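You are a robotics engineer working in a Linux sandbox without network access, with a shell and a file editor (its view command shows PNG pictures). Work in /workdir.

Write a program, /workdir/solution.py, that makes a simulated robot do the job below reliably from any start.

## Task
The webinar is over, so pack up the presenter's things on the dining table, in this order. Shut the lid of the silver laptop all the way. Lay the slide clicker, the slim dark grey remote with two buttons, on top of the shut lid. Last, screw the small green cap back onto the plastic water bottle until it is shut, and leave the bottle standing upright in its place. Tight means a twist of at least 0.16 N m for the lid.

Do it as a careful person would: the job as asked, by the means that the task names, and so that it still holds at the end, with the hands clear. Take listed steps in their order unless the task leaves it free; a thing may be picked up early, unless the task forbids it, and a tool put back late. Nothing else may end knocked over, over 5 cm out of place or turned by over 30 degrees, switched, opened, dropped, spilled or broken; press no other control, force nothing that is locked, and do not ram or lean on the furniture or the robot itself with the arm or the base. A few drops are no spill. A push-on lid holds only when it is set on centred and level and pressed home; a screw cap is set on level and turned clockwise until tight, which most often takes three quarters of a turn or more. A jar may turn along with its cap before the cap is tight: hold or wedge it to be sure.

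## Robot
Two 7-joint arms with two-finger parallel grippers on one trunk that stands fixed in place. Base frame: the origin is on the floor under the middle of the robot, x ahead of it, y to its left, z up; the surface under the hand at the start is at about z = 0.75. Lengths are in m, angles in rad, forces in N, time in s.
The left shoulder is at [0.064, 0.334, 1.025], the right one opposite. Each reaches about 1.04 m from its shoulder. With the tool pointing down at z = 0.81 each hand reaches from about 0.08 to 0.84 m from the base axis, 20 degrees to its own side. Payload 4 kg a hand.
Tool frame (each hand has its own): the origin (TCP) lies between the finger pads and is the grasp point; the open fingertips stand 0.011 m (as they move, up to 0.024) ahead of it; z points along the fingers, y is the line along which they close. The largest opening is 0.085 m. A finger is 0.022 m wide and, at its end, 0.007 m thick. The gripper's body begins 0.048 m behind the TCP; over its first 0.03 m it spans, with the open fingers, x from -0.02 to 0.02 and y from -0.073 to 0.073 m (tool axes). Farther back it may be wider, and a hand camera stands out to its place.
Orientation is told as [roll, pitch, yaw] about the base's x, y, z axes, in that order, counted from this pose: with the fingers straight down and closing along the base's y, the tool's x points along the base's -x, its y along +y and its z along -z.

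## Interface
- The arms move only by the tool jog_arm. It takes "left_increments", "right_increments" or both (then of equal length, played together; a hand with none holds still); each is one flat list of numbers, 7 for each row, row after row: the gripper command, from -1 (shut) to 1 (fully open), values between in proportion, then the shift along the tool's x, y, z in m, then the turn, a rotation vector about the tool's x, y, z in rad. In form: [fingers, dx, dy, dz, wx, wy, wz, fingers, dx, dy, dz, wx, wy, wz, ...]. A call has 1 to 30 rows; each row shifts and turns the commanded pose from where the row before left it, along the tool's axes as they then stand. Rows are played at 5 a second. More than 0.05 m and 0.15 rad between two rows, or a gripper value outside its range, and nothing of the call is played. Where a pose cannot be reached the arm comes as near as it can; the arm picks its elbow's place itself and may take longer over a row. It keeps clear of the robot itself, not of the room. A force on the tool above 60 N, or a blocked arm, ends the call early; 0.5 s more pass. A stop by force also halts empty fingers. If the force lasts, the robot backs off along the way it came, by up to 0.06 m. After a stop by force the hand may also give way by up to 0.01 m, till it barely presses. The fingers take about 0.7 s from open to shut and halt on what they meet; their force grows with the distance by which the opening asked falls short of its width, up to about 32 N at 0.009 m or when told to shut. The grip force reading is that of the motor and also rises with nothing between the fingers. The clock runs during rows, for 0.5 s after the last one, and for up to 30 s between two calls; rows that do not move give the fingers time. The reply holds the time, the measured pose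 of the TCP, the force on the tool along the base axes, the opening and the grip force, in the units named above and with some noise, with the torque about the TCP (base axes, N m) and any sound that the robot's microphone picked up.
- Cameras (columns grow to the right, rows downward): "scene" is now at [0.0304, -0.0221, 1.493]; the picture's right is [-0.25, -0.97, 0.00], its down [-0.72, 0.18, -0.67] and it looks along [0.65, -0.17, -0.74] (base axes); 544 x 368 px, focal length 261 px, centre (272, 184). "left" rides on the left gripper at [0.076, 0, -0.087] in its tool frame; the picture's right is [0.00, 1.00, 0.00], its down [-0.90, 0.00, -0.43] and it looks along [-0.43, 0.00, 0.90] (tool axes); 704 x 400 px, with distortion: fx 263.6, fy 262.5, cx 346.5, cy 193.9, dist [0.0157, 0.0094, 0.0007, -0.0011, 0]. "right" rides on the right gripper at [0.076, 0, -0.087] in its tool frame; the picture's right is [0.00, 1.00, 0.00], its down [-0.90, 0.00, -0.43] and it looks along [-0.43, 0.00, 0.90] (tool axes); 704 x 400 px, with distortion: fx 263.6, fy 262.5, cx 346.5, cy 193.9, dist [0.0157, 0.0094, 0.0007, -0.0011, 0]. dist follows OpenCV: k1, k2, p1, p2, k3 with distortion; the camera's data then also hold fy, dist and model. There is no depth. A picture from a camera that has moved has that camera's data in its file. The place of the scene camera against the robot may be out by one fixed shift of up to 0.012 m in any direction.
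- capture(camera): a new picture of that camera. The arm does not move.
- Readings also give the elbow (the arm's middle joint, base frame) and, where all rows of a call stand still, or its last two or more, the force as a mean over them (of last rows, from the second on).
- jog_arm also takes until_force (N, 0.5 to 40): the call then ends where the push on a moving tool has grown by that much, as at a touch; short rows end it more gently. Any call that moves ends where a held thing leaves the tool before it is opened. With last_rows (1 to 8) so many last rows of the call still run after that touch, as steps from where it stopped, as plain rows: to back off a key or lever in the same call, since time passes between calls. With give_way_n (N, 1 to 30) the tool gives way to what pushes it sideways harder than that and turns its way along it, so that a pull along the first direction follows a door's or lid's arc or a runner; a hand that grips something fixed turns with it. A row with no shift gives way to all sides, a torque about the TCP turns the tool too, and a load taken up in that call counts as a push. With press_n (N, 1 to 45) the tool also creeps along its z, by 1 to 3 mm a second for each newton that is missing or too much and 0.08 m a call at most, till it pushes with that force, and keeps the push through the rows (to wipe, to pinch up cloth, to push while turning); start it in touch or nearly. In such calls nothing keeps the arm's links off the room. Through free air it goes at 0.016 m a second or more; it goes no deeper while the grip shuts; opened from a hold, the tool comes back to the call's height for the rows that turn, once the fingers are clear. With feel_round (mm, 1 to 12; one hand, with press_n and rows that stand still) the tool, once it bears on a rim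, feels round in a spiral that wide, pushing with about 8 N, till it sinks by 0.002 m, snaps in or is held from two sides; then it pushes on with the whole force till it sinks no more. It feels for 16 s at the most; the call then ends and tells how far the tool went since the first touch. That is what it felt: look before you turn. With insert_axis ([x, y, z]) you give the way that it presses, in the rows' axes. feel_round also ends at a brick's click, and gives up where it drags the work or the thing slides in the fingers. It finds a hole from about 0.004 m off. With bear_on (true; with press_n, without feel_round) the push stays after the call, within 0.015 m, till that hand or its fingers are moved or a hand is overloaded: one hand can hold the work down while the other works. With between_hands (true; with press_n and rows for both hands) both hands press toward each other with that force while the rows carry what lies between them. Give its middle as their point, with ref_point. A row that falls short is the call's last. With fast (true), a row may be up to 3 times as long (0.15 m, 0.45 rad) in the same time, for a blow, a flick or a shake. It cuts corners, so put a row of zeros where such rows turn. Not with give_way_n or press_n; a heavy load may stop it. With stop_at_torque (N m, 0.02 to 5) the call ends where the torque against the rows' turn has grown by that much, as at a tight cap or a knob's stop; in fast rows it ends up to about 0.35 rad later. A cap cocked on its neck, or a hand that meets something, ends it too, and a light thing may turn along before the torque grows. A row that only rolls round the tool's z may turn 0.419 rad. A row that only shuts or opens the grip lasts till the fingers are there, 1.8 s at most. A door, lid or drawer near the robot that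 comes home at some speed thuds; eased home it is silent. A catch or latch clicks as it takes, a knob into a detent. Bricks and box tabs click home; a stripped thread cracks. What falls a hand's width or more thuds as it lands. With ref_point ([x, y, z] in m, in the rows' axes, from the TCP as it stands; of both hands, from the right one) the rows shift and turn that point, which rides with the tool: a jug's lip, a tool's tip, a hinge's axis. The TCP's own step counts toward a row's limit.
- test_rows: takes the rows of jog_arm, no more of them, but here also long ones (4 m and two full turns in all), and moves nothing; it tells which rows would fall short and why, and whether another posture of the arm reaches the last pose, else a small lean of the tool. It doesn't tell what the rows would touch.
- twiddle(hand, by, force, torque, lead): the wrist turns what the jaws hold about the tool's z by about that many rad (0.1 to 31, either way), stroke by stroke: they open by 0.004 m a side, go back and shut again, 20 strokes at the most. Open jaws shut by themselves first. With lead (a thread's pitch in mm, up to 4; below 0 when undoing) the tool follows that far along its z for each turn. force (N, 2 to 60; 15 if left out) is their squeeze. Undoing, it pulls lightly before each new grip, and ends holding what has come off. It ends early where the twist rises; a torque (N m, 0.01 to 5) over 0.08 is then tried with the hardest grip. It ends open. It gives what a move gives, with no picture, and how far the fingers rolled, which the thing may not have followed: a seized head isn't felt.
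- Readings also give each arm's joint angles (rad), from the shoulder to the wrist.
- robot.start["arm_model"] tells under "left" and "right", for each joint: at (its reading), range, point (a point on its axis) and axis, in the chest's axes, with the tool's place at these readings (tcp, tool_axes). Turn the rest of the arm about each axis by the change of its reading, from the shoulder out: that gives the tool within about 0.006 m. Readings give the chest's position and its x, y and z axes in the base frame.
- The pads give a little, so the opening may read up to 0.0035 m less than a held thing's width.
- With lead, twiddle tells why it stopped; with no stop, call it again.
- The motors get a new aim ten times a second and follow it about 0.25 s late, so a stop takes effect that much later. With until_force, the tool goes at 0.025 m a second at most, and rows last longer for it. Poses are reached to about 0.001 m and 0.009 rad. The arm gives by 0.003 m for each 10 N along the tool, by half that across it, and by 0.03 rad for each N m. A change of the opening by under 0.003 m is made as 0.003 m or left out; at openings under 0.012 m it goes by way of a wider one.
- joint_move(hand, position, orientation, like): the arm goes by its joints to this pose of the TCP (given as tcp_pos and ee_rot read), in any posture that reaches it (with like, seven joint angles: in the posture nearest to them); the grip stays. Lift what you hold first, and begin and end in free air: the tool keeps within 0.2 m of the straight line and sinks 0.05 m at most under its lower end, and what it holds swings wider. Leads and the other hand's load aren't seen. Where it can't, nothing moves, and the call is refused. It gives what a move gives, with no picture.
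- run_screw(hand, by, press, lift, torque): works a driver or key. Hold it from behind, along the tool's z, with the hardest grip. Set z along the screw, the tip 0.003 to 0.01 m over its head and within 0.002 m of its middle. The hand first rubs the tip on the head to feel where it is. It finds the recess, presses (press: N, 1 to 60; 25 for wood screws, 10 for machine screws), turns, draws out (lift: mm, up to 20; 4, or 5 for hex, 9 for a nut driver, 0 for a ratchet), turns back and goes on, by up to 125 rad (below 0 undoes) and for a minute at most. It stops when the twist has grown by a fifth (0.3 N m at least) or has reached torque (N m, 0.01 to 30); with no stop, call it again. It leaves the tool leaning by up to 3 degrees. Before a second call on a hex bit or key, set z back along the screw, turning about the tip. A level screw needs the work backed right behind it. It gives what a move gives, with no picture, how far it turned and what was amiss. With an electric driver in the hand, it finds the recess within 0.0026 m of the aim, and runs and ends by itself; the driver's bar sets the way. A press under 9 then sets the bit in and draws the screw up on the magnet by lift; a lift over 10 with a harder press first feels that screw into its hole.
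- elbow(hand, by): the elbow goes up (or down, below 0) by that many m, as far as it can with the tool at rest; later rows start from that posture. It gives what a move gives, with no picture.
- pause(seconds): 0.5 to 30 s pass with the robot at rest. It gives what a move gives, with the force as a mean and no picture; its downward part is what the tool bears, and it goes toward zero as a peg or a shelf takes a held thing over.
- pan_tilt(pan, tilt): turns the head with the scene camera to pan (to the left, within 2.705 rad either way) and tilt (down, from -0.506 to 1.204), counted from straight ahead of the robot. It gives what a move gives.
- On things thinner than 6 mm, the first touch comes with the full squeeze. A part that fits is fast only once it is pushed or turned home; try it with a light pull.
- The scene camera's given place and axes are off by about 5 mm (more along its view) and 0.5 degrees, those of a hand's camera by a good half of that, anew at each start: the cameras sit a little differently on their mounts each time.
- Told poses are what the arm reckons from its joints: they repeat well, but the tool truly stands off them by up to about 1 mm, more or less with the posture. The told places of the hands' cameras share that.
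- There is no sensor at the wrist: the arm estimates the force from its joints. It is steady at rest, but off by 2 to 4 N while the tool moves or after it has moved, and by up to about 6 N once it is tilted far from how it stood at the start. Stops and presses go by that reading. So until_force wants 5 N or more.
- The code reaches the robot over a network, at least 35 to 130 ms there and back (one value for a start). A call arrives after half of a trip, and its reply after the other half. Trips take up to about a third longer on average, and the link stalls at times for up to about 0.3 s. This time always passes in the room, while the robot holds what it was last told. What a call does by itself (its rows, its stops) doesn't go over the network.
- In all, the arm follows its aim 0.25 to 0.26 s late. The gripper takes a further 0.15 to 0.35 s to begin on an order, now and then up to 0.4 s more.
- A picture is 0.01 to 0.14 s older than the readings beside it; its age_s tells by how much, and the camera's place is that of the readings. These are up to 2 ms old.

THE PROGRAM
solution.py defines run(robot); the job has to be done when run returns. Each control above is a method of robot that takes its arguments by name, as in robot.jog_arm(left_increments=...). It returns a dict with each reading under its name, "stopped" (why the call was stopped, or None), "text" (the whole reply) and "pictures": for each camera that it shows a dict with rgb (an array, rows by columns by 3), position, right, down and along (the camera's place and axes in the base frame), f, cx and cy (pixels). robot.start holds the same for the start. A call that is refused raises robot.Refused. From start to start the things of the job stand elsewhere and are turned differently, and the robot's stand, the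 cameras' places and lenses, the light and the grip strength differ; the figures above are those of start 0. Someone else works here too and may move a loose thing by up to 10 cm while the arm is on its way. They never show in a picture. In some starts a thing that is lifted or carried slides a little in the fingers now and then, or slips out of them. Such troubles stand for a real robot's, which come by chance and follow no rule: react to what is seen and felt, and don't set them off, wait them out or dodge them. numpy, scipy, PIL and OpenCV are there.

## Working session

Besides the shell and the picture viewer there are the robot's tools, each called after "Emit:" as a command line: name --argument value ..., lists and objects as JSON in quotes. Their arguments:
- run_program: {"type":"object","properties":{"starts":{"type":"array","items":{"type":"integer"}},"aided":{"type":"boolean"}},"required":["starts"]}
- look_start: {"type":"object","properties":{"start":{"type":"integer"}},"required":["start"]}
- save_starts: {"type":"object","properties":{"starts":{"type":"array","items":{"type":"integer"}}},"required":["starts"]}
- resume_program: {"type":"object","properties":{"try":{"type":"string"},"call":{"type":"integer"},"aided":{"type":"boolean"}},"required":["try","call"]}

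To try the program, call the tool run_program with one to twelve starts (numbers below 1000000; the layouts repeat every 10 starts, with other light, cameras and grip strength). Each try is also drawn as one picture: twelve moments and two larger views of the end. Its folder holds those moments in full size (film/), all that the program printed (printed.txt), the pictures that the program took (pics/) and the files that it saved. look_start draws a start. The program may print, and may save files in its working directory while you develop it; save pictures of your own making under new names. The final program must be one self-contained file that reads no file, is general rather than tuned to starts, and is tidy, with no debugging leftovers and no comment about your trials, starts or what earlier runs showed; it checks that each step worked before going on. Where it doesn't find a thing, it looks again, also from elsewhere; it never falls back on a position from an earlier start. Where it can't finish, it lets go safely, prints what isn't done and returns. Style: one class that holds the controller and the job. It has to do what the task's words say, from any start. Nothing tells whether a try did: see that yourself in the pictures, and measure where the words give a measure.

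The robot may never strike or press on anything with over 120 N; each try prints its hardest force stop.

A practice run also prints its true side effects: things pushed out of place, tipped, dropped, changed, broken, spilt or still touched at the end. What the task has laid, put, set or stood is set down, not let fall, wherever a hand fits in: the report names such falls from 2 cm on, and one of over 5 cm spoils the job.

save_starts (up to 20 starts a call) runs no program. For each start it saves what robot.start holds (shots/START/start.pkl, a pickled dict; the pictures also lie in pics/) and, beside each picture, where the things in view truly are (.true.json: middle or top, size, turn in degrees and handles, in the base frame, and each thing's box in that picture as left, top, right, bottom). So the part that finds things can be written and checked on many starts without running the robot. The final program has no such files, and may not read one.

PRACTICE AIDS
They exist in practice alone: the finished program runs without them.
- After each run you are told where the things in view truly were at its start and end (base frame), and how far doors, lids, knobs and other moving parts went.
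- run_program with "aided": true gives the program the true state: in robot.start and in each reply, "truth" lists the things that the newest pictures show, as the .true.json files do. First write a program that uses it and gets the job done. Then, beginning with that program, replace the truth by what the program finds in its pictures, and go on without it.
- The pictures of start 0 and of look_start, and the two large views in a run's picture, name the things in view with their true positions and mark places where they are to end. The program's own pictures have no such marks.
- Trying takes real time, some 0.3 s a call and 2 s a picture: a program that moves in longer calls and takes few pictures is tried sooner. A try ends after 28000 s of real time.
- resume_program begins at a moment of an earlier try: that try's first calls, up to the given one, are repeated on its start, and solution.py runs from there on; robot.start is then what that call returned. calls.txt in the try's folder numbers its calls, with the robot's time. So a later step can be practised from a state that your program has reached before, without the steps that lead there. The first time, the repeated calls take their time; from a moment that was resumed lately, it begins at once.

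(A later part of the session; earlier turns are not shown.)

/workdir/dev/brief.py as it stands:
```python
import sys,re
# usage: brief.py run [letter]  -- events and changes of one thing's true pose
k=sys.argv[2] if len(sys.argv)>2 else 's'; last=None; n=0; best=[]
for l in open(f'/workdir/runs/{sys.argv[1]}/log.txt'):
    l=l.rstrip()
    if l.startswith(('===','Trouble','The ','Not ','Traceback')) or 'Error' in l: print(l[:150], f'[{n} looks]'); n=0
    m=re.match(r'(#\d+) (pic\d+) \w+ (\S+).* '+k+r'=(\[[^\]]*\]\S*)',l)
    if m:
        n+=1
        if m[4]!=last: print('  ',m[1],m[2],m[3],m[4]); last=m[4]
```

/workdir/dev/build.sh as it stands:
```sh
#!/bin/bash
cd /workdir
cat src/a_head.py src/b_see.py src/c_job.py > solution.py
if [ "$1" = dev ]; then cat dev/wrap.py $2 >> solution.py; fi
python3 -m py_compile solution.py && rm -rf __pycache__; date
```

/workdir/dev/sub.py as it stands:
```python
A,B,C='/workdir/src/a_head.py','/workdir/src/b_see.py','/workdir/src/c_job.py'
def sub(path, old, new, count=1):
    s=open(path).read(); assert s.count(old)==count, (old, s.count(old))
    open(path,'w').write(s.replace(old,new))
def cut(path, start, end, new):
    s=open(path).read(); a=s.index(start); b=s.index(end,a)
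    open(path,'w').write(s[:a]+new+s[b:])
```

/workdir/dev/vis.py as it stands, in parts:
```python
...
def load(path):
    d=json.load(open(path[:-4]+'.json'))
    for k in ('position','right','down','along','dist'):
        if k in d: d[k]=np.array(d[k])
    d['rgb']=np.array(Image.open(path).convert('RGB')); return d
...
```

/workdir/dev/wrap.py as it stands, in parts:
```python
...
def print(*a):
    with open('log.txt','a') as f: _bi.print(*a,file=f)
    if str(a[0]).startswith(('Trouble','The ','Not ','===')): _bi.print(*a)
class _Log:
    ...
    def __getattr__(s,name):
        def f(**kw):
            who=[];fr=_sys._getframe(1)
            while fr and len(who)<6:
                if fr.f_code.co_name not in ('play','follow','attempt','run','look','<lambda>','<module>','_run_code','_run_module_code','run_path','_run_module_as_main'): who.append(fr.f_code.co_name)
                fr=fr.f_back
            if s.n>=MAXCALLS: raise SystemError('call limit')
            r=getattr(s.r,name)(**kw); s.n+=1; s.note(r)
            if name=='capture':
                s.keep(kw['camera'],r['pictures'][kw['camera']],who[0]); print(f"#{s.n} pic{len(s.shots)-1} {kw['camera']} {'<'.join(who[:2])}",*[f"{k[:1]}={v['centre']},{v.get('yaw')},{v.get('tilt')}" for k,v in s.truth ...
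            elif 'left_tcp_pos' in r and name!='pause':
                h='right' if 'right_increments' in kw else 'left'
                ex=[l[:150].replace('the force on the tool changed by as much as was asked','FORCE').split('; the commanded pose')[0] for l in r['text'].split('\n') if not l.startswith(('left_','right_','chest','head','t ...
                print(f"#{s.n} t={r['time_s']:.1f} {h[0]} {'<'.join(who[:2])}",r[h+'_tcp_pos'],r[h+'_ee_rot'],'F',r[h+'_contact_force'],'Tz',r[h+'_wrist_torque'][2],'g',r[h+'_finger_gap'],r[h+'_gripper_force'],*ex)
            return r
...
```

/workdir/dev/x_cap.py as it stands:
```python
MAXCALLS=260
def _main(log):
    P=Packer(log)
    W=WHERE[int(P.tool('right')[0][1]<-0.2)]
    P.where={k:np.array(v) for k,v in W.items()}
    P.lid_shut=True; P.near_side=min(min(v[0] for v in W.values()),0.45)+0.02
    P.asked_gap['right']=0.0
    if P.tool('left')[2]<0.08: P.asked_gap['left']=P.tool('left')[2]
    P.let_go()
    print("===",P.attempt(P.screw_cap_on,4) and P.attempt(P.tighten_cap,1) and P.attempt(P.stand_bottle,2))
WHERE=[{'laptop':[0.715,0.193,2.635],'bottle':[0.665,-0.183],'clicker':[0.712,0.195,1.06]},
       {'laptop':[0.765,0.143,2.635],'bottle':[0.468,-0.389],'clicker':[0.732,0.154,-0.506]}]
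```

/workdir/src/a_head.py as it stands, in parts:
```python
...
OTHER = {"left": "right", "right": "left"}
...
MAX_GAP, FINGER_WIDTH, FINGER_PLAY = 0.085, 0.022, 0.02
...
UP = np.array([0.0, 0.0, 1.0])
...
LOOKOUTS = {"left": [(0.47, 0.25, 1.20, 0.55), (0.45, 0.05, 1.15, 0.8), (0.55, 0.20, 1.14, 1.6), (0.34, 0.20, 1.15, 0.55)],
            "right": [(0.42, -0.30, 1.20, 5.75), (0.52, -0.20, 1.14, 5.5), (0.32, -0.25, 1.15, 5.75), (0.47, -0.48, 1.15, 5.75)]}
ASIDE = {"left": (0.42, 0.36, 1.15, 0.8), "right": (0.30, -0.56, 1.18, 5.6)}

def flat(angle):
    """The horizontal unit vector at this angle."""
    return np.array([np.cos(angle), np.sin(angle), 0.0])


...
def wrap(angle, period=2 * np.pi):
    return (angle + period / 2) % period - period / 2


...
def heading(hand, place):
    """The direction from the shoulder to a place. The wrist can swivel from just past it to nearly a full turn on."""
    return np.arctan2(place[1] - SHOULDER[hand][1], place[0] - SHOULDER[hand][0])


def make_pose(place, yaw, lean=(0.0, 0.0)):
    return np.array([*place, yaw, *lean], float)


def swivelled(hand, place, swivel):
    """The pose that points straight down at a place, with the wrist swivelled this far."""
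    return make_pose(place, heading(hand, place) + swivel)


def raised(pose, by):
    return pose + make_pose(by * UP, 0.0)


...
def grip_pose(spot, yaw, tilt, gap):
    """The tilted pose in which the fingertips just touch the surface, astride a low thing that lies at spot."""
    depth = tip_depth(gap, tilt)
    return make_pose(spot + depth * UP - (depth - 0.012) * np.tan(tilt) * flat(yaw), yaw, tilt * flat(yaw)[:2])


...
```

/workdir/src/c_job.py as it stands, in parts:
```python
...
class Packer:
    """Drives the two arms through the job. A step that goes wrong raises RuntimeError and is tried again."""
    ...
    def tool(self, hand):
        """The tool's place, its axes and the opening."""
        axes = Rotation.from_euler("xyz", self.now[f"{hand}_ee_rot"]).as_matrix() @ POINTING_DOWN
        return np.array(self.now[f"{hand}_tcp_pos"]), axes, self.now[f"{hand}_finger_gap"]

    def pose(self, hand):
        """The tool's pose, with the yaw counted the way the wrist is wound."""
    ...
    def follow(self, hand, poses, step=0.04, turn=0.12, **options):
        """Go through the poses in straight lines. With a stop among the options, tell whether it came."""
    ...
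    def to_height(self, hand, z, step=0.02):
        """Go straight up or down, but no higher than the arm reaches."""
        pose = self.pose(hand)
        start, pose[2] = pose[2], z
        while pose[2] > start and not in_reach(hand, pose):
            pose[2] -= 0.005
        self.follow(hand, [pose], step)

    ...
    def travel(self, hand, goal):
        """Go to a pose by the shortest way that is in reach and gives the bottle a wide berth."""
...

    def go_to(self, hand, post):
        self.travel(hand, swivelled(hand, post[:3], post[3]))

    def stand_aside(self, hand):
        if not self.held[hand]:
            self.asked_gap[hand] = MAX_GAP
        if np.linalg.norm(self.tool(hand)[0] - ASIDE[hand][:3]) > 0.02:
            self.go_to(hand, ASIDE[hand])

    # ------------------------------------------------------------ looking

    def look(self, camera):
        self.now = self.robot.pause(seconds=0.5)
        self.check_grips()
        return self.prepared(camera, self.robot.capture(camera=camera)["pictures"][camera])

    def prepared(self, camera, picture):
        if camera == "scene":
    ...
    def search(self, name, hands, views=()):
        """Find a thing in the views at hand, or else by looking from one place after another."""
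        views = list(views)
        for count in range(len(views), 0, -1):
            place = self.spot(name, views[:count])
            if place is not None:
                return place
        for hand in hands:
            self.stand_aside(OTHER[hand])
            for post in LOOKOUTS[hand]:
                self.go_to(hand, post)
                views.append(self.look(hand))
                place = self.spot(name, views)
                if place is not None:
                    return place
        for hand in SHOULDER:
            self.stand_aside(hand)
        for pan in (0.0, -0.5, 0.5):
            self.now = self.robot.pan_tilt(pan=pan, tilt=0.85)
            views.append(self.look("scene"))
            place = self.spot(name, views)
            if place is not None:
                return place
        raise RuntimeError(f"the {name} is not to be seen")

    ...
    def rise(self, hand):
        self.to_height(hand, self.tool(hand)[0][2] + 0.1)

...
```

```bash
cd /workdir; for r in 042_start5 043_start9; do echo == $r; python3 dev/brief.py $r l; grep -B3 "did not get there" runs/$r/log.txt | grep -v "^      " | sed 's/ s=.* l=/ l=/; s/ F \[[^]]*\] Tz [^ ]*//' | cut -c1-260; done
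```

```text
== 042_start5
   #2 pic0 pick<fetch [0.546, -0.076, 0.766],102.0,90
   #25 pic3 look_again<turn_cap [0.469, -0.041, 0.756],71.0,180
   #41 pic6 take_cap<screw_cap_on [0.469, -0.042, 0.757],72.0,180
   #54 pic7 look_again<turn_cap [0.478, -0.04, 0.766],83.0,90
   #63 pic8 look_again<turn_cap [0.475, -0.044, 0.756],5.0,0
   #79 pic11 take_cap<screw_cap_on [0.476, -0.046, 0.757],5.0,0
   #83 pic12 see_neck<hover_over_neck [0.656, -0.179, 0.997],81.0,0
Trouble: the right hand did not get there (out of reach). [13 looks]
   #92 pic13 look_again<pick [0.561, -0.039, 0.756],128.0,0
   #104 pic15 take_cap<screw_cap_on [0.564, -0.04, 0.757],129.0,0
   #108 pic16 see_neck<hover_over_neck [0.656, -0.179, 0.998],166.0,0
Trouble: the right hand did not get there (out of reach). [4 looks]
   #116 pic17 look_again<pick [0.5, -0.13, 0.756],-155.0,0
   #128 pic19 take_cap<screw_cap_on [0.502, -0.131, 0.757],-155.0,0
   #132 pic20 see_neck<hover_over_neck [0.656, -0.18, 0.996],-112.0,0
Trouble: the right hand did not get there (out of reach). [4 looks]
   #141 pic21 look_again<pick [0.5, -0.13, 0.756],-80.0,0
   #153 pic23 take_cap<screw_cap_on [0.502, -0.131, 0.757],-80.0,0
   #157 pic24 see_neck<hover_over_neck [0.656, -0.179, 0.993],-46.0,0
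Trouble: the cap has slid in the fingers. [4 looks]
=== False [0 looks]
#83 pic12 right see_neck<hover_over_neck l=[0.656, -0.179, 0.997],81.0,0 [0.6555, -0.1789, 1.0166]
#84 t=333.8 r travel<hover_over_neck [0.6591, -0.1801, 1.0746] [0.003, 0.001, -2.655] g 0.0311 28.5 right hand out of reach, approached as far as the arm can: row 12 (row 12: joint 6, 7 at its end (1 is at the shoulder); short by 0.003 m and 0.105 ra
Trouble: the right hand did not get there (out of reach).
--
#108 pic16 right see_neck<hover_over_neck l=[0.656, -0.179, 0.998],166.0,0 [0.6568, -0.1794, 1.0174]
#109 t=378.5 r travel<hover_over_neck [0.6614, -0.2402, 1.0168] [0.002, -0.003, -2.566] g 0.0311 29.0 right hand out of reach, approached as far as the arm can: row 9 (row 9: joint 6, 7 at its end (1 is at the shoulder); short by 0.006 m and 0.087 rad)
Trouble: the right hand did not get there (out of reach).
--
#132 pic20 right see_neck<hover_over_neck l=[0.656, -0.18, 0.996],-112.0,0 [0.656, -0.1797, 1.0155]
#133 t=421.5 r travel<hover_over_neck [0.6605, -0.1816, 1.0744] [0.0, 0.002, -2.674] g 0.0311 29.1 right hand out of reach, approached as far as the arm can: row 12 (row 12: joint 6, 7 at its end (1 is at the shoulder); short by 0.003 m and 0.122 ra
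Trouble: the right hand did not get there (out of reach).
== 043_start9
   #2 pic0 pick<fetch [0.53, -0.233, 0.756],-92.0,180
   #17 pic3 take_cap<screw_cap_on [0.527, -0.233, 0.757],-92.0,180
Trouble: the right hand did not get there (out of reach). [4 looks]
   #35 pic4 look_again<pick [0.541, -0.197, 0.766],41.0,90
Trouble: the right hand did not get there (out of reach). [2 looks]
   #60 pic6 look_again<pick [0.546, -0.202, 0.756],108.0,0
   #72 pic8 take_cap<screw_cap_on [0.544, -0.201, 0.757],108.0,0
   #76 pic9 see_neck<hover_over_neck [0.461, -0.383, 0.998],-169.0,0
   #79 pic10 see_neck<hover_over_neck [0.476, -0.396, 0.999],11.0,0
Trouble: the cap has slid in the fingers. [5 looks]
   #87 pic11 look_again<pick [0.47, -0.19, 0.756],-20.0,0
   #99 pic13 take_cap<screw_cap_on [0.472, -0.191, 0.757],-20.0,0
   #103 pic14 see_neck<hover_over_neck [0.461, -0.383, 0.996],-79.0,0
   #106 pic15 see_neck<hover_over_neck [0.476, -0.395, 0.997],106.0,0
   #110 pic16 see_neck<hold_bottle [0.475, -0.395, 0.997],106.0,0
The cap is tight after 0.78 turns, at 0.57 N m. [8 looks]
   #163 pic19 stand_bottle<_main [0.468, -0.389, 0.96],-164.0,0
=== True [1 looks]
#24 t=224.0 r to_height<take [0.5365, -0.1982, 0.7784] [0.0, -0.681, 2.295] g 0.0524 0.0
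#25 t=225.8 r fingers<grasp [0.5364, -0.1982, 0.7783] [0.0, -0.682, 2.295] g 0.0315 30.5
#26 t=229.8 r turn_cap<take_cap [0.5243, -0.1835, 0.7915] [-0.01, 0.63, 2.284] g 0.0315 29.8 right hand out of reach, approached as far as the arm can: row 14 (row 14: joint 1, 6 at its end (1 is at the shoulder); short by 0.002 m and 0.105 ra
Trouble: the right hand did not get there (out of reach).
--
#49 t=270.7 r to_height<take [0.5371, -0.1979, 0.7783] [0.0, -0.676, 2.295] g 0.052 0.1
#50 t=272.1 r fingers<grasp [0.537, -0.1981, 0.7778] [0.005, -0.681, 2.293] g 0.0308 29.8
#51 t=275.9 r turn_cap<take_cap [0.5236, -0.1844, 0.7914] [0.0, 0.63, 2.292] g 0.0313 30.0 right hand out of reach, approached as far as the arm can: row 14 (row 14: joint 1, 6 at its end (1 is at the shoulder); short by 0.002 m and 0.105 ra
Trouble: the right hand did not get there (out of reach).
```

```bash
cd /workdir; python3 - <<'EOF'
import pickle,numpy as np
np.set_printoptions(precision=2,suppress=True,linewidth=200)
for r in ['042_start5','043_start9','036_start35']:
    print(r)
    for i,c in enumerate(pickle.load(open(f'runs/{r}/shots.pkl','rb'))):
        if c['cam']=='right' and (i<14 or r[:3]=='036'): d=c['read']; print(' ',i,c['tag'][:10],np.array(d['right_tcp_pos']),np.array(d['right_ee_rot']),np.array(d['right_joint angles']),np.array(d['right_elbow']))
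s=pickle.load(open('shots/0/start.pkl','rb'))
for h in ('right','left'): print([j['range'] for j in s['arm_model'][h]['joints']] if 'joints' in s['arm_model'][h] else s['arm_model'][h])
EOF
grep "^#84 " runs/042_start5/log.txt | cut -c1-400; grep -c "out of reach" runs/0[2-3]*/log.txt | grep -v ":0" | tr '\n' ' '
```

```text
042_start5
  0 pick [ 0.53 -0.13  0.95] [ 0.01 -0.    2.39] [ 0.58  0.57  0.3   1.42 -0.17  1.18 -1.01] [ 0.25 -0.21  1.38]
  1 look_again [ 0.55 -0.08  0.87] [ 0.    0.   -2.96] [ 0.51  0.72  0.05  1.39 -0.04  1.04 -0.27] [ 0.3  -0.2   1.34]
  2 look_again [ 0.55 -0.08  0.82] [ 0.   -0.   -2.93] [ 0.5   0.8   0.04  1.43 -0.03  0.92 -0.24] [ 0.33 -0.19  1.32]
  3 look_again [ 0.46 -0.04  0.77] [0.   0.89 3.02] [ 1.62  1.06  0.73  2.17 -1.05 -0.28 -0.34] [0.05 0.04 1.23]
  4 look_again [ 0.47 -0.04  0.87] [0.   0.   3.06] [ 0.33  0.68 -0.46  1.55 -2.8  -0.99  2.17] [ 0.31 -0.25  1.35]
  5 look_again [ 0.47 -0.04  0.8 ] [0.   0.   3.06] [ 0.35  0.79 -0.43  1.63 -2.72 -0.81  2.1 ] [ 0.34 -0.24  1.32]
  6 take_cap [ 0.47 -0.04  0.78] [-0.    0.    1.49] [ 0.36  0.83 -0.41  1.65 -2.7  -0.76  0.52] [ 0.35 -0.23  1.31]
  7 look_again [ 0.46 -0.04  0.78] [0.01 0.89 3.03] [ 0.95  0.92 -0.22  2.15 -1.29 -1.03  0.17] [ 0.26 -0.06  1.28]
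  8 look_again [ 0.47 -0.04  0.77] [-0.    0.9   3.02] [ 0.87  0.95 -0.29  2.14 -1.25 -1.09  0.18] [ 0.28 -0.07  1.27]
  9 look_again [ 0.48 -0.05  0.87] [0.   0.   3.05] [ 0.08  0.84 -0.94  1.54 -2.42 -1.15  1.87] [ 0.37 -0.31  1.31]
  10 look_again [ 0.48 -0.05  0.8 ] [-0.    0.    3.05] [ 0.11  0.94 -0.87  1.61 -2.31 -0.99  1.79] [ 0.4  -0.3   1.28]
  11 take_cap [ 0.48 -0.04  0.78] [0.   0.   1.48] [ 0.3   0.86 -0.5   1.62 -2.62 -0.8   0.45] [ 0.36 -0.24  1.3 ]
  12 see_neck [ 0.66 -0.18  1.02] [0.  0.  2.8] [-0.02  0.92 -0.91  0.74 -2.46 -1.69  2.26] [ 0.39 -0.34  1.28]
  13 look_again [ 0.56 -0.04  0.87] [ 0.    0.   -2.56] [ 0.01  1.29 -1.57  1.23 -1.83 -1.67  2.47] [ 0.46 -0.34  1.15]
043_start9
  0 pick [ 0.48 -0.27  0.97] [-0.    0.    2.84] [ 2.58 -0.5   2.17  1.7   0.44  1.18 -0.83] [ 0.23 -0.42  1.4 ]
  1 look_again [ 0.53 -0.23  0.87] [-0.   0.   2.9] [ 2.79 -0.72  2.3   1.68  0.62  1.02 -0.94] [ 0.32 -0.41  1.34]
  2 look_again [ 0.53 -0.23  0.8 ] [0.  0.  2.9] [ 2.83 -0.84  2.38  1.75  0.74  0.86 -1.03] [ 0.36 -0.41  1.31]
  3 take_cap [ 0.53 -0.23  0.78] [-0.   -0.    1.33] [ 2.91 -0.83  2.52  1.76  0.67  0.76 -2.54] [ 0.37 -0.38  1.31]
  4 look_again [ 0.54 -0.2   0.87] [-0.    0.    2.46] [ 2.69 -1.25  1.51  1.61  1.25  1.61 -1.85] [ 0.42 -0.49  1.16]
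  5 look_again [ 0.54 -0.19  0.82] [ 0.   -0.01  2.27] [ 2.7  -1.33  1.59  1.67  1.33  1.53 -2.1 ] [ 0.43 -0.49  1.13]
  6 look_again [ 0.54 -0.2   0.87] [-0.   -0.    2.29] [ 2.7  -1.23  1.53  1.62  1.23  1.59 -2.04] [ 0.42 -0.49  1.17]
  7 look_again [ 0.54 -0.2   0.8 ] [0.   0.   2.46] [ 2.7  -1.36  1.6   1.67  1.37  1.52 -1.9 ] [ 0.44 -0.49  1.12]
  8 take_cap [ 0.54 -0.2   0.78] [0.   0.   0.89] [ 2.94 -0.9   2.44  1.67  0.73  0.85 -3.06] [ 0.38 -0.38  1.29]
  9 see_neck [ 0.46 -0.38  1.02] [-0.   -0.    2.42] [ 2.08 -0.68  1.61  1.68  0.68  1.46 -1.27] [ 0.19 -0.55  1.36]
  10 see_neck [ 0.48 -0.4   1.02] [-0.01  0.   -0.73] [ 2.16 -0.99  1.3   1.62  0.96  1.77  1.63] [ 0.26 -0.61  1.26]
  11 look_again [ 0.47 -0.19  0.87] [ 0.    0.   -1.25] [ 2.66 -0.99  1.72  1.84  1.03  1.29  0.65] [ 0.37 -0.48  1.26]
  12 look_again [ 0.47 -0.19  0.8 ] [-0.   -0.   -1.26] [ 2.71 -1.1   1.85  1.91  1.18  1.18  0.56] [ 0.4  -0.47  1.22]
  13 take_cap [ 0.47 -0.19  0.78] [ 0.   -0.01 -2.83] [ 2.8  -0.96  2.13  1.92  1.05  0.93 -0.9 ] [ 0.39 -0.43  1.27]
036_start35
  1 start [ 0.42 -0.18  1.14] [-0.01 -0.    0.  ] [-0.03  0.23 -0.55  1.34  0.12  1.61  2.63] [ 0.15 -0.34  1.44]
  3 survey [ 0.42 -0.3   1.2 ] [ 0.   -0.   -0.45] [-0.24  0.15 -0.39  1.22  0.06  1.78  2.55] [ 0.12 -0.35  1.44]
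  11 look_again [ 0.45 -0.1   0.87] [ 0.   -0.   -1.56] [ 0.28  0.56 -0.36  1.75  0.25  0.88  0.83] [ 0.27 -0.27  1.38]
  12 look_again [ 0.45 -0.1   0.8 ] [ 0.    0.   -1.55] [ 0.32  0.7  -0.32  1.81  0.32  0.69  0.78] [ 0.32 -0.25  1.35]
  13 take_cap [ 0.45 -0.1   0.78] [ 0.    0.   -3.12] [ 0.62  0.71  0.13  1.83 -0.14  0.61 -0.39] [ 0.29 -0.17  1.34]
  14 see_neck [ 0.65 -0.18  1.02] [-0.   0.   2.8] [ 0.34  0.79  0.26  0.78 -0.18  1.59 -0.5 ] [ 0.34 -0.24  1.32]
  15 see_neck [ 0.67 -0.19  1.02] [ 0.    0.   -0.35] [ 0.17  0.86 -0.19  0.64  0.14  1.65  2.51] [ 0.38 -0.28  1.3 ]
  16 see_neck [ 0.67 -0.19  1.02] [ 0.    0.   -0.35] [ 0.17  0.86 -0.19  0.64  0.14  1.66  2.51] [ 0.38 -0.28  1.3 ]
  17 see_neck [ 0.67 -0.19  1.02] [ 0.    0.   -0.35] [ 0.17  0.86 -0.19  0.64  0.14  1.65  2.51] [ 0.38 -0.28  1.3 ]
  18 see_neck [ 0.67 -0.19  1.02] [ 0.    0.   -0.35] [ 0.17  0.86 -0.19  0.64  0.14  1.65  2.51] [ 0.38 -0.28  1.3 ]
  19 _screw [ 0.66 -0.18  0.98] [-0.03  0.01  1.29] [ 0.5   0.85  0.67  0.87 -0.47  1.53 -1.86] [ 0.34 -0.18  1.3 ]
  20 _screw [ 0.66 -0.18  0.98] [-0.02  0.01  1.24] [ 0.5   0.85  0.68  0.86 -0.47  1.54 -1.9 ] [ 0.35 -0.18  1.3 ]
  21 _screw [ 0.66 -0.18  0.98] [-0.02  0.01  1.19] [ 0.5   0.85  0.69  0.87 -0.48  1.53 -1.95] [ 0.34 -0.18  1.3 ]
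  22 _screw [ 0.66 -0.18  0.98] [-0.03  0.01  1.14] [ 0.51  0.85  0.7   0.87 -0.48  1.53 -2.  ] [ 0.34 -0.18  1.3 ]
  23 _screw [ 0.66 -0.18  0.98] [-0.02  0.01  1.09] [ 0.51  0.86  0.7   0.87 -0.49  1.54 -2.04] [ 0.34 -0.18  1.3 ]
  24 _screw [ 0.66 -0.18  0.98] [-0.02  0.01  1.04] [ 0.52  0.86  0.71  0.87 -0.5   1.54 -2.09] [ 0.34 -0.18  1.3 ]
  25 _screw [ 0.66 -0.18  0.98] [-0.02  0.01  1.  ] [ 0.52  0.86  0.72  0.87 -0.51  1.54 -2.13] [ 0.34 -0.18  1.29]
  26 _screw [ 0.66 -0.18  0.98] [-0.02  0.    0.96] [ 0.52  0.86  0.72  0.87 -0.51  1.54 -2.17] [ 0.34 -0.18  1.3 ]
  27 _screw [ 0.66 -0.18  0.98] [-0.02  0.    0.9 ] [ 0.52  0.86  0.73  0.87 -0.52  1.54 -2.22] [ 0.34 -0.18  1.29]
  28 _screw [ 0.66 -0.18  0.98] [-0.02  0.    0.86] [ 0.52  0.87  0.74  0.87 -0.53  1.55 -2.26] [ 0.34 -0.18  1.29]
  29 close_bott [ 0.66 -0.18  1.04] [-0.02  0.    0.84] [ 0.47  0.85  0.74  0.66 -0.53  1.73 -2.33] [ 0.35 -0.19  1.3 ]
{'at': [0.55205, -0.04259, 0.08221, 1.42209, 0.00332, 1.76191, 2.6721], 'range': [[-3.05433, 3.05433], [-2.19911, 2.19911], [-3.05433, 3.05433], [0.03491, 2.53073], [-3.05433, 3.05433], [-2.04204, 2.04204], [-3.05433, 3.05433]], 'point': [[0.06, -0.33, -0.1284], [0.0628, -0.3346, 0.0], [0.0585, -0.3447, 0.2102], [0.048, -0.3437, 0.4204], [0.2276, -0.2455, 0.46], [0.3203, -0.1983, 0.4802], [0.3202, -0.1981, 0.3127]], 'axis': [[0.0, 0.0, 1.0], [-0.5245, 0.8514, 0.0], [0.0363, 0.0223, -0.9991], [-0.4529, 0.8915, 0.0035], [-0.8756, -0.4441, -0.19], [-0.4524, 0.8918, 0.0002], [0.0001, -0.0002, 1.0]], 'slides': [False, False, False, False, False, False, False], 'tcp': [0.3202, -0.1981, 0.1707], 'tool_axes': [[-1.0, 0.0001, 0.0001], [0.0001, 1.0, 0.0002], [-0.0001, 0.0002, -1.0]]}
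{'at': [0.72309, 0.26197, 0.01431, 1.04842, -0.00367, 1.83068, 2.43299], 'range': [[-3.05433, 3.05433], [-2.19911, 2.19911], [-3.05433, 3.05433], [0.03491, 2.53073], [-3.05433, 3.05433], [-2.04204, 2.04204], [-3.05433, 3.05433]], 'point': [[0.06, 0.33, -0.1284], [0.0636, 0.334, 0.0], [0.1086, 0.3027, 0.2032], [0.1453, 0.2618, 0.4064], [0.2939, 0.1257, 0.46], [0.3714, 0.0588, 0.4873], [0.3714, 0.0587, 0.3198]], 'axis': [[0.0, 0.0, -1.0], [0.6617, 0.7498, 0.0], [0.1942, -0.1714, 0.9659], [0.6512, 0.7589, 0.0037], [0.7327, -0.63, 0.2574], [0.652, 0.7583, 0.0002], [0.0005, -0.0001, -1.0]], 'slides': [False, False, False, False, False, False, False], 'tcp': [0.3714, 0.0586, 0.1778], 'tool_axes': [[-1.0, 0.0016, -0.0005], [0.0016, 1.0, -0.0001], [0.0005, -0.0001, -1.0]]}
#84 t=333.8 r travel<hover_over_neck [0.6591, -0.1801, 1.0746] [0.003, 0.001, -2.655] F [-1.3, -1.0, -1.1] Tz 0.07 g 0.0311 28.5 right hand out of reach, approached as far as the arm can: row 12 (row 12: joint 6, 7 at its end (1 is at the shoulder); short by 0.003 m and 0.105 ra
runs/037_start26/log.txt:1 
```

```bash
cd /workdir
python3 - <<'EOF'
import pickle,glob,numpy as np
np.set_printoptions(precision=2,suppress=True,linewidth=200)
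A={'left':[],'right':[]}
for d in sorted(glob.glob('runs/02[5-9]*')+glob.glob('runs/03*')+glob.glob('runs/04*')):
    try: sh=pickle.load(open(d+'/shots.pkl','rb'))
    except Exception: continue
    odd=[]
    for i,c in enumerate(sh):
        r=c['read']
        for h in A:
            j=np.array(r[h+'_joint angles']); up=max(abs(np.array(r[h+'_ee_rot'][:2])))<0.1
            if up and (abs(j[0])>1.7 or abs(j[2])>1.5 or abs(j[4])>1.4 or j[5]<0): odd.append((h[0],i,j))
            elif up: A[h].append(j)
    if odd: print(d,len(odd),'of',len(sh),'first',*odd[0],'last',*odd[-1])
for h in A: print(h,np.min(A[h],0),np.max(A[h],0))
for s in sorted(glob.glob('shots/*/start.pkl'))[:20]:
    p=pickle.load(open(s,'rb')); print(s.split('/')[1],np.array(p['left_joint angles']),np.array(p['right_joint angles']))
sh=pickle.load(open('runs/036_start35/shots.pkl','rb'))
print([ (c['tag'],c['read']['right_joint angles']) for c in sh if abs(c['read']['right_tcp_pos'][1]+0.56)<0.01][:1])
print([ (c['tag'],c['read']['left_joint angles']) for c in sh if abs(c['read']['left_tcp_pos'][1]-0.36)<0.01][:1])
EOF
```

```text
runs/025_start20 7 of 18 first r 0 [ 1.89 -0.38  1.22  1.51  0.36  1.75  2.51] last l 17 [-0.99  0.66 -1.83  1.38 -2.48 -1.88  2.39]
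runs/025_start22 1 of 23 first l 22 [-0.98  0.66 -1.83  1.38 -2.46 -1.89  2.39] last l 22 [-0.98  0.66 -1.83  1.38 -2.46 -1.89  2.39]
runs/025_start29 5 of 18 first r 6 [ 1.07 -0.16  1.65  1.41  0.16  1.72  2.3 ] last r 17 [ 0.74  0.81  1.8   1.59 -0.8   1.72 -1.38]
runs/027_start29 1 of 101 first r 0 [ 1.07 -0.16  1.65  1.41  0.16  1.72  2.3 ] last r 0 [ 1.07 -0.16  1.65  1.41  0.16  1.72  2.3 ]
runs/036_start30 26 of 28 first r 0 [-0.91  0.36 -1.61  1.43  0.36  1.72  2.49] last r 27 [-2.9  -0.99 -1.58  0.87 -1.1   1.92 -2.  ]
runs/036_start31 1 of 28 first l 27 [-0.98  0.66 -1.82  1.37 -2.47 -1.88  2.4 ] last l 27 [-0.98  0.66 -1.82  1.37 -2.47 -1.88  2.4 ]
runs/037_start26 130 of 244 first r 99 [-1.28  0.3  -1.98  1.59  0.29  1.67  2.23] last r 229 [-1.82  0.46 -1.73  1.35  0.47  1.84  1.9 ]
runs/042_start5 19 of 25 first r 4 [ 0.33  0.68 -0.46  1.55 -2.8  -0.99  2.17] last r 24 [-0.08  1.08 -1.46  0.73 -2.   -1.86  2.11]
runs/043_start9 20 of 20 first r 0 [ 2.58 -0.5   2.17  1.7   0.44  1.18 -0.83] last r 19 [ 2.41 -0.31  2.42  1.59  0.21  1.32 -2.5 ]
left [-0.67 -0.01 -0.73  0.42 -0.86  0.4  -2.25] [1.25 1.19 1.29 2.29 0.48 1.87 2.87]
right [-1.37 -0.34 -1.42  0.53 -1.22  0.54 -2.42] [1.52 1.27 1.49 2.15 0.75 1.87 2.89]
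0 [ 0.72  0.26  0.01  1.05 -0.    1.83  2.43] [ 0.55 -0.04  0.08  1.42  0.    1.76  2.67]
1 [ 0.44  0.18 -0.27  1.22  0.05  1.75  2.45] [-0.73  0.31 -1.38  1.41  0.3   1.67  2.53]
10 [ 0.42  0.64 -0.27  0.79  0.16  1.73  2.53] [-0.61  0.24 -1.18  1.36  0.23  1.68  2.61]
11 [ 0.62  0.2  -0.05  1.15  0.01  1.79  2.47] [-0.41  0.25 -1.    1.35  0.21  1.65  2.59]
12 [ 0.23  0.36 -0.44  1.27  0.15  1.55  2.49] [0.53 0.02 0.01 1.35 0.   1.77 2.62]
13 [ 0.6   0.14 -0.02  1.25  0.    1.75  2.52] [-0.46  0.26 -1.05  1.38  0.22  1.63  2.58]
14 [ 0.49 -0.02  0.    1.43  0.    1.73  2.65] [ 0.58  0.09 -0.    1.31  0.    1.74  2.56]
15 [ 0.17  0.18 -0.25  1.29  0.04  1.68  2.73] [-0.02  0.3  -0.65  1.37  0.18  1.53  2.52]
16 [ 0.34  0.1  -0.28  1.39  0.03  1.66  2.52] [-0.01  0.29 -0.65  1.29  0.18  1.61  2.53]
17 [ 0.43  0.09 -0.16  1.26  0.01  1.79  2.55] [ 0.55  0.07 -0.02  1.37  0.    1.7   2.57]
18 [ 0.01  0.28 -0.59  1.38  0.16  1.52  2.56] [-0.18  0.23 -0.72  1.34  0.15  1.63  2.62]
19 [ 0.07  0.27 -0.52  1.27  0.13  1.63  2.58] [-0.82  0.38 -1.56  1.45  0.38  1.68  2.45]
2 [ 0.66  0.21 -0.04  1.28  0.01  1.66  2.45] [-0.57  0.27 -1.18  1.38  0.25  1.66  2.57]
3 [ 0.55  0.1  -0.06  1.34  0.01  1.7   2.54] [-0.27  0.26 -0.87  1.34  0.2   1.64  2.58]
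4 [ 0.57  0.11 -0.03  1.33  0.    1.71  2.54] [ 0.51  0.05 -0.02  1.26  0.    1.84  2.61]
5 [ 0.56  0.03  0.04  1.28 -0.    1.83  2.62] [-0.39  0.35 -1.11  1.44  0.31  1.54  2.44]
6 [ 0.04  0.28 -0.55  1.38  0.14  1.52  2.57] [ 0.02  0.25 -0.53  1.29  0.12  1.64  2.61]
7 [-0.53  0.39 -1.29  1.47  0.38  1.56  2.39] [ 0.58  0.06  0.03  1.3  -0.    1.78  2.59]
8 [ 0.66  0.16  0.02  1.26 -0.    1.72  2.5 ] [ 0.52  0.04 -0.01  1.32  0.    1.78  2.6 ]
9 [ 0.69  0.16  0.06  1.35 -0.01  1.63  2.5 ] [ 2.19 -0.46  1.28  1.34  0.47  1.91  2.36]
[('look_again', [-0.705, 0.051, 0.065, 1.379, 0.0, 1.714, 2.466])]
[('look_again', [-0.059, 0.112, 0.023, 1.405, 0.002, 1.627, 2.337])]
```

```bash
cd /workdir; python3 - <<'EOF'
import sys; sys.path.insert(0,'dev')
from sub import *
cut(C,"    def go_to(","    # ------------------------------------------------------------ looking",'''    def twisted(self, hand):
        """Whether the shoulder or the wrist has wound or flipped over, so that the hand cannot swivel as planned."""
        joints = self.now[f"{hand}_joint angles"]
        return abs(joints[2]) > 1.0 + joints[1] / 2 or abs(joints[4]) > 1.5

    def go_to(self, hand, post):
        """Go to a post high over the table, and arrive there in the arm's plain posture."""
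        if not self.twisted(hand):
            self.travel(hand, swivelled(hand, post[:3], post[3]))
        if self.twisted(hand):
            self.to_height(hand, max(self.tool(hand)[0][2], post[2]), step=0.04)
            way, side = heading(hand, post), 1 if hand == "right" else -1
            like = [side * way, 0.2, 0.0, 1.3, 0.0, 1.7, side * (post[3] - np.pi)]
            self.now = self.robot.joint_move(hand=hand, position=list(post[:3]), orientation=[0, 0, wrap(way + post[3])], like=like)

    def stand_aside(self, hand):
        if not self.held[hand]:
            self.asked_gap[hand] = MAX_GAP
        if self.twisted(hand) or np.linalg.norm(self.tool(hand)[0] - ASIDE[hand][:3]) > 0.02:
            self.go_to(hand, ASIDE[hand])

''')
sub(C,'''            self.stand_aside(OTHER[hand])
            if looks and len''','''            self.stand_aside(OTHER[hand])
            if not looks and self.twisted(hand):
                self.stand_aside(hand)
            if looks and len''')
sub(A,'"right": (0.30, -0.56, 1.18, 5.6)','"right": (0.35, -0.58, 1.17, 5.6)')
sub('dev/wrap.py',"h='right' if 'right_increments' in kw else 'left'","h=kw.get('hand') or ('right' if 'right_increments' in kw else 'left')\n                if name=='joint_move': print('=== joint_move',h,'from',s.before[h+'_tcp_pos'],s.before[h+'_joint angles'],'to',r[h+'_joint angles'])")
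sub('dev/wrap.py',"            r=getattr(s.r,name)(**kw);","            s.before=s.last; r=getattr(s.r,name)(**kw);")
sub('dev/x_cap.py',"MAXCALLS=260","MAXCALLS=200")
EOF
dev/build.sh dev dev/x_cap.py
```

```text
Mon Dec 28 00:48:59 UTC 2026
```

Emit:
resume_program --try "012_start5" --call 96 --aided true

```text
start 5: the program ran to its end; ended at 383 s after 135 calls; force stops 0; side effects: none; picture: runs/044_start5/film.png
truly, at the start (base frame, m): laptop lid middle [0.645, 0.071, 0.872], turned to 101.5 degrees (shut 0.0, open 105.0); slide clicker middle [0.464, -0.229, 0.759], turned -19.0 degrees; laptop middle [0.717, 0.199, 0.759], turned 151.0 degrees; water bottle middle [0.665, -0.183, 0.856], turned 46.0 degrees; clicker back button middle [0.47, -0.231, 0.768], slid to -0.0 (shut 0.0, open 0.002); clicker next button middle [0.492, -0.239, 0.768], slid to -0.0 (shut 0.0, open 0.002); lid middle [0.45, -0.1, 0.756], turned 0.0 degrees
truly, at the end (base frame, m): laptop lid middle [0.715, 0.193, 0.77], turned to -0.0 degrees (shut 0.0, open 105.0); slide clicker middle [0.712, 0.195, 0.782], turned 61.0 degrees; laptop middle [0.718, 0.199, 0.758], turned 151.0 degrees; water bottle middle [0.664, -0.183, 0.856], turned 36.0 degrees; lid middle [0.664, -0.183, 0.96], turned 26.0 degrees; calla lily bunch middle [0.935, -0.111, 0.911], turned 0.0 degrees; glass vase middle [0.947, -0.11, 0.806], turned 0.0 degrees; round placemat middle [0.916, -0.134, 0.751], turned 0.0 degrees; computer mouse middle [0.396, 0.239, 0.768], turned 146.0 degrees; mouse pad middle [0.424, 0.252, 0.762], turned 0.0 degrees; right mouse button middle [0.369, 0.226, 0.771], slid to -0.0 (shut 0.0, open 0.001); mouse wheel middle [0.382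, 0.218, 0.772], turned to 0.0 degrees (shut 0.0, open 360.0); left mouse button middle [0.395, 0.209, 0.771], slid to -0.0 (shut 0.0, open 0.001); microphone head middle [0.81, -0.54, 0.892], turned to 0.0 degrees (shut 0.0, open 60.0)
truly, parts that move: laptop lid turns from 0 (shut) to 105 (open) degrees: 101.5 at the start, -0 to 101.5 on the way, -0 at the end; clicker back button slides from 0 (shut) to 2 (open) mm: -0 at the start, -0 to -0 on the way, -0 at the end; clicker next button slides from 0 (shut) to 2 (open) mm: -0 at the start, -0 to -0 on the way, -0 at the end; right mouse button slides from 0 (shut) to 1 (open) mm: -0 at the start, -0 to -0 on the way, -0 at the end; mouse wheel turns from 0 (shut) to 360 (open) degrees: 0 at the start, 0 to 0 on the way, 0 at the end; left mouse button slides from 0 (shut) to 1 (open) mm: -0 at the start, -0 to -0 on the way, -0 at the end; microphone head turns from 0 (shut) to 60 (open) degrees: 0 at the start, 0 to 0 on the way, 0 at the end; microphone mute button slides from 0 (shut) to 2 (open) mm: -0 at the start, -0 to -0 on the way, -0 at the end
Trouble: the right hand did not get there (stopped in row 21 (right hand): the held thing left the tool; the commanded pose is now the measured one).
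The cap is tight after 0.80 turns, at 0.41 N m.
=== True
```

Emit:
resume_program --try "012_start9" --call 91 --aided true

```text
start 9: the program ran to its end; ended at 225 s after 21 calls; force stops 0; side effects: water bottle/cap is still touched; picture: runs/045_start9/film.png
truly, at the start (base frame, m): laptop lid middle [0.695, 0.021, 0.872], turned to 101.5 degrees (shut 0.0, open 105.0); slide clicker middle [0.464, -0.257, 0.759], turned -60.0 degrees; laptop middle [0.767, 0.149, 0.759], turned 151.0 degrees; water bottle middle [0.468, -0.389, 0.856], turned 163.0 degrees; right mouse button middle [0.419, 0.176, 0.771], slid to -0.0 (shut 0.0, open 0.001); left mouse button middle [0.445, 0.159, 0.771], slid to -0.0 (shut 0.0, open 0.001); computer mouse middle [0.446, 0.189, 0.768], turned 146.0 degrees; mouse pad middle [0.474, 0.202, 0.762], turned 0.0 degrees; clicker back button middle [0.467, -0.262, 0.768], slid to -0.0 (shut 0.0, open 0.002); clicker next button middle [0.479, -0.283, 0.768], slid to -0.0 (shut 0.0, open 0.002)
truly, at the end (base frame, m): laptop lid middle [0.765, 0.143, 0.77], turned to -0.0 degrees (shut 0.0, open 105.0); slide clicker middle [0.732, 0.154, 0.782], turned -29.0 degrees; laptop middle [0.768, 0.149, 0.758], turned 151.0 degrees; water bottle middle [0.468, -0.389, 0.856], turned 163.0 degrees; lid middle [0.468, -0.385, 1.004], turned -45.0 degrees; right mouse button middle [0.419, 0.176, 0.771], slid to -0.0 (shut 0.0, open 0.001); computer mouse middle [0.446, 0.189, 0.768], turned 146.0 degrees; mouse pad middle [0.474, 0.202, 0.762], turned 0.0 degrees; mouse wheel middle [0.432, 0.168, 0.772], turned to 0.0 degrees (shut 0.0, open 360.0); left mouse button middle [0.445, 0.159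, 0.771], slid to -0.0 (shut 0.0, open 0.001); USB stick middle [0.69, -0.65, 0.754], turned 20.0 degrees
truly, parts that move: laptop lid turns from 0 (shut) to 105 (open) degrees: 101.5 at the start, -0 to 101.5 on the way, -0 at the end; right mouse button slides from 0 (shut) to 1 (open) mm: -0 at the start, -0 to -0 on the way, -0 at the end; left mouse button slides from 0 (shut) to 1 (open) mm: -0 at the start, -0 to -0 on the way, -0 at the end; clicker back button slides from 0 (shut) to 2 (open) mm: -0 at the start, -0 to -0 on the way, -0 at the end; clicker next button slides from 0 (shut) to 2 (open) mm: -0 at the start, -0 to -0 on the way, -0 at the end; mouse wheel turns from 0 (shut) to 360 (open) degrees: 0 at the start, 0 to 0 on the way, 0 at the end
Trouble: it found no way there; nothing moved.
Trouble: it found no way there; nothing moved.
Trouble: it found no way there; nothing moved.
Trouble: it found no way there; nothing moved.
=== False
```

```bash
cd /workdir; grep -v "^      " runs/045_start9/log.txt | sed 's/ s=.* l=/ l=/; s/ F \[[^]]*\] Tz [^ ]*//' | cut -c1-200 | head -12; echo; grep -v "^      " runs/044_start5/log.txt | sed 's/ s=.* l=/ l=/; s/ F \[[^]]*\] Tz [^ ]*//' | cut -c1-200 | head -12; grep twist runs/044_start5/log.txt | awk '{printf "%s@%s ",$2,$4}'; python3 - <<'EOF'
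import pickle,numpy as np
for r in ['044_start5','045_start9']:
    for c in pickle.load(open(f'/workdir/runs/{r}/shots.pkl','rb'))[:3]: d=c['read']; print(r,c['tag'],d['right_tcp_pos'],d['right_joint angles'],d['left_tcp_pos'],d['left_joint angles'])
EOF
```

```text
#1 t=184.7 r to_height<let_go [0.4658, -0.3844, 1.024] [0.0, 0.005, 2.416] g 0.0313 29.9
#3 pic0 right pick<fetch l=[0.466, -0.384, 1.004],-48.0,1 [0.4657, -0.3843, 1.0236]
#4 t=189.1 r to_height<go_to [0.4658, -0.3841, 1.1998] [0.0, 0.003, 2.417] g 0.0313 30.1
Trouble: it found no way there; nothing moved.
#5 t=194.4 r to_height<let_go [0.4663, -0.3843, 1.0225] [0.0, 0.003, 2.417] g 0.0313 29.5
#7 pic1 right pick<fetch l=[0.467, -0.384, 1.004],-47.0,1 [0.4663, -0.3845, 1.023]
#8 t=199.3 r to_height<go_to [0.4657, -0.3838, 1.2002] [0.0, 0.003, 2.417] g 0.0313 29.8
Trouble: it found no way there; nothing moved.
#9 t=204.6 r to_height<let_go [0.467, -0.385, 1.0229] [0.0, 0.003, 2.417] g 0.0313 29.5
#11 pic2 right pick<fetch l=[0.467, -0.385, 1.003],-47.0,1 [0.4669, -0.3849, 1.0229]
#12 t=209.9 r to_height<go_to [0.467, -0.3845, 1.1997] [0.0, 0.003, 2.417] g 0.0313 30.2
Trouble: it found no way there; nothing moved.

#1 t=180.5 r to_height<let_go [0.6519, -0.1788, 1.0233] [0.0, -0.005, 2.794] g 0.0315 29.1
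#3 pic0 right pick<fetch l=[0.651, -0.179, 1.004],66.0,0 [0.6519, -0.1787, 1.0232]
#4 t=187.9 r travel<go_to [0.4709, -0.2734, 1.1617] [0.004, -0.002, -1.112] g 0.0 23.0 heard: thud stopped in row 21 (right hand): the held thing left the tool
Trouble: the right hand did not get there (stopped in row 21 (right hand): the held thing left the tool; the commanded pose is now the measured one).
#6 pic1 right pick<fetch l=[0.651, -0.179, 1.004],66.0,0 [0.471, -0.2736, 1.1616]
#7 t=192.8 r travel<go_to [0.4197, -0.2997, 1.2001] [0.004, 0.004, -0.447] g 0.0 23.0
#9 pic2 right search<pick l=[0.651, -0.179, 1.004],66.0,0 [0.42, -0.2996, 1.1999]
#10 t=199.0 r travel<pick [0.4952, 0.0114, 0.8719] [-0.005, -0.004, -0.414] g 0.0514 0.1
#12 pic3 right look_again<pick l=[0.496, 0.012, 0.756],168.0,180 [0.4952, 0.011, 0.8724]
#13 t=202.8 r travel<pick [0.498, 0.0154, 0.7989] [-0.003, -0.004, -0.414] g 0.0522 0.1
#15 pic4 right look_again<pick l=[0.496, 0.012, 0.756],168.0,180 [0.4978, 0.0146, 0.7986]
#16 t=206.3 r travel<pick [0.4976, 0.014, 0.7983] [0.006, 0.002, -0.422] g 0.0514 0.0
0.13@0.0 0.05@0.0 0.06@0.0 0.05@0.0 0.07@0.0 0.07@0.0 0.07@4.24 0.1@4.29 0.13@4.34 0.12@4.39 0.16@4.44 0.15@4.49 0.2@4.54 0.3@4.59 0.29@4.64 0.3@4.69 0.32@4.74 0.47@4.79 0.44@4.84 0.42@4.89 0.37@4.94 0.25@4.99 0.37@5.04 044_start5 pick [0.6519, -0.1787, 1.0232] [0.323, 0.787, 0.215, 0.754, -0.155, 1.616, -0.522] [0.4201, 0.359, 1.1498] [0.021, 0.112, 0.122, 1.407, -0.014, 1.625, 2.354]
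044_start5 pick [0.471, -0.2736, 1.1616] [-0.051, 0.258, -0.264, 1.197, 0.068, 1.691, 1.831] [0.4201, 0.359, 1.1498] [0.021, 0.112, 0.12, 1.407, -0.014, 1.625, 2.354]
044_start5 search [0.42, -0.2996, 1.1999] [-0.188, 0.147, -0.332, 1.213, 0.045, 1.791, 2.562] [0.4201, 0.359, 1.1498] [0.021, 0.112, 0.12, 1.407, -0.014, 1.625, 2.354]
045_start9 pick [0.4657, -0.3843, 1.0236] [2.285, -0.361, 2.213, 1.649, 0.302, 1.281, -0.853] [0.4199, 0.3608, 1.149] [0.059, 0.11, 0.173, 1.414, -0.017, 1.621, 2.372]
045_start9 pick [0.4663, -0.3845, 1.023] [2.283, -0.365, 2.208, 1.648, 0.307, 1.281, -0.857] [0.4199, 0.3608, 1.149] [0.059, 0.11, 0.173, 1.414, -0.017, 1.621, 2.372]
045_start9 pick [0.4669, -0.3849, 1.0229] [2.283, -0.367, 2.204, 1.648, 0.309, 1.281, -0.86] [0.42, 0.3608, 1.149] [0.059, 0.11, 0.173, 1.414, -0.017, 1.621, 2.372]
```

```bash
cd /workdir
cat > dev/x_jm.py <<'EOF'
MAXCALLS=70
def _main(log):
    P=Packer(log)
    def J(h): return np.round(P.now[h+'_joint angles'],2)
    def jm(h,post,like=None,tag=''):
        way,side=heading(h,post),1 if h=='right' else -1
        like=like or [side*way,0.2,0.0,1.3,0.0,1.7,side*(post[3]-np.pi)]
        t=P.now['time_s']
        try: P.now=log.joint_move(hand=h,position=list(post[:3]),orientation=[0,0,wrap(way+post[3])],like=like); print('===   ok',tag,round(P.now['time_s']-t,1),P.now['stopped']); return True
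        except log.Refused as e: print('===   refused',tag,J(h),str(e)[:100]); return False
    def tr(h,post): P.travel(h,swivelled(h,post[:3],post[3])); print('=== travelled',h,post,J(h))
    old=(0.30,-0.56,1.18,5.6)
    tr('right',LOOKOUTS['right'][0]); tr('left',ASIDE['left'])
    tr('right',(0.5,-0.25,1.1,2.6)); tr('right',(0.466,-0.384,1.2,2.55))
    if not jm('right',ASIDE['right'],tag='direct'):
        tr('right',ASIDE['right'])
        if not jm('right',ASIDE['right'],tag='in place'):
            tr('right',old); jm('right',old,tag='old place')
    spot=np.array([0.47,-0.04,0.79]); yaw=heading('right',spot)+2.4
    P.travel('right',make_pose(spot+0.15*UP,yaw)); P.follow('right',[grip_pose(spot,yaw,0.68,0.03),grip_pose(spot,yaw,-0.89,0.03)]); print('=== tilted',J('right'))
    P.rise('right'); P.follow('right',[make_pose(spot+0.09*UP,yaw)]); print('=== upright',J('right'))
    P.to_height('right',1.17,step=0.04); print('=== high',J('right'))
    if not jm('right',ASIDE['right'],tag='wrist direct'):
        p=P.pose('right'); here=(*p[:3],(p[3]-heading('right',p))%(2*np.pi))
        jm('right',here,tag='wrist here') or jm('right',(*here[:3],5.6),tag='wrist here 5.6')
    bottle=np.array([0.47,0.2,1.0]); way=heading('left',bottle)-0.3
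    grip=make_pose(bottle,way+np.pi,flat(way)[:2]*(np.pi/2-0.2))
    P.follow('left',[grip]); print('=== side',J('left'))
    P.follow('left',[raised(grip,0.07),swivelled('left',ASIDE['left'][:3],np.pi)]); print('=== back',J('left'))
    if abs(J('left')[4])<1.5: jm('left',(*ASIDE['left'][:3],np.pi),like=[-0.98,0.66,-1.83,1.38,-2.46,-1.89,2.39],tag='into flip')
    jm('left',ASIDE['left'],tag='left wrist') or jm('left',(*ASIDE['left'][:3],np.pi),tag='left wrist pi')
EOF
dev/build.sh dev dev/x_jm.py
```

```text
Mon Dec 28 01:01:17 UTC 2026
```

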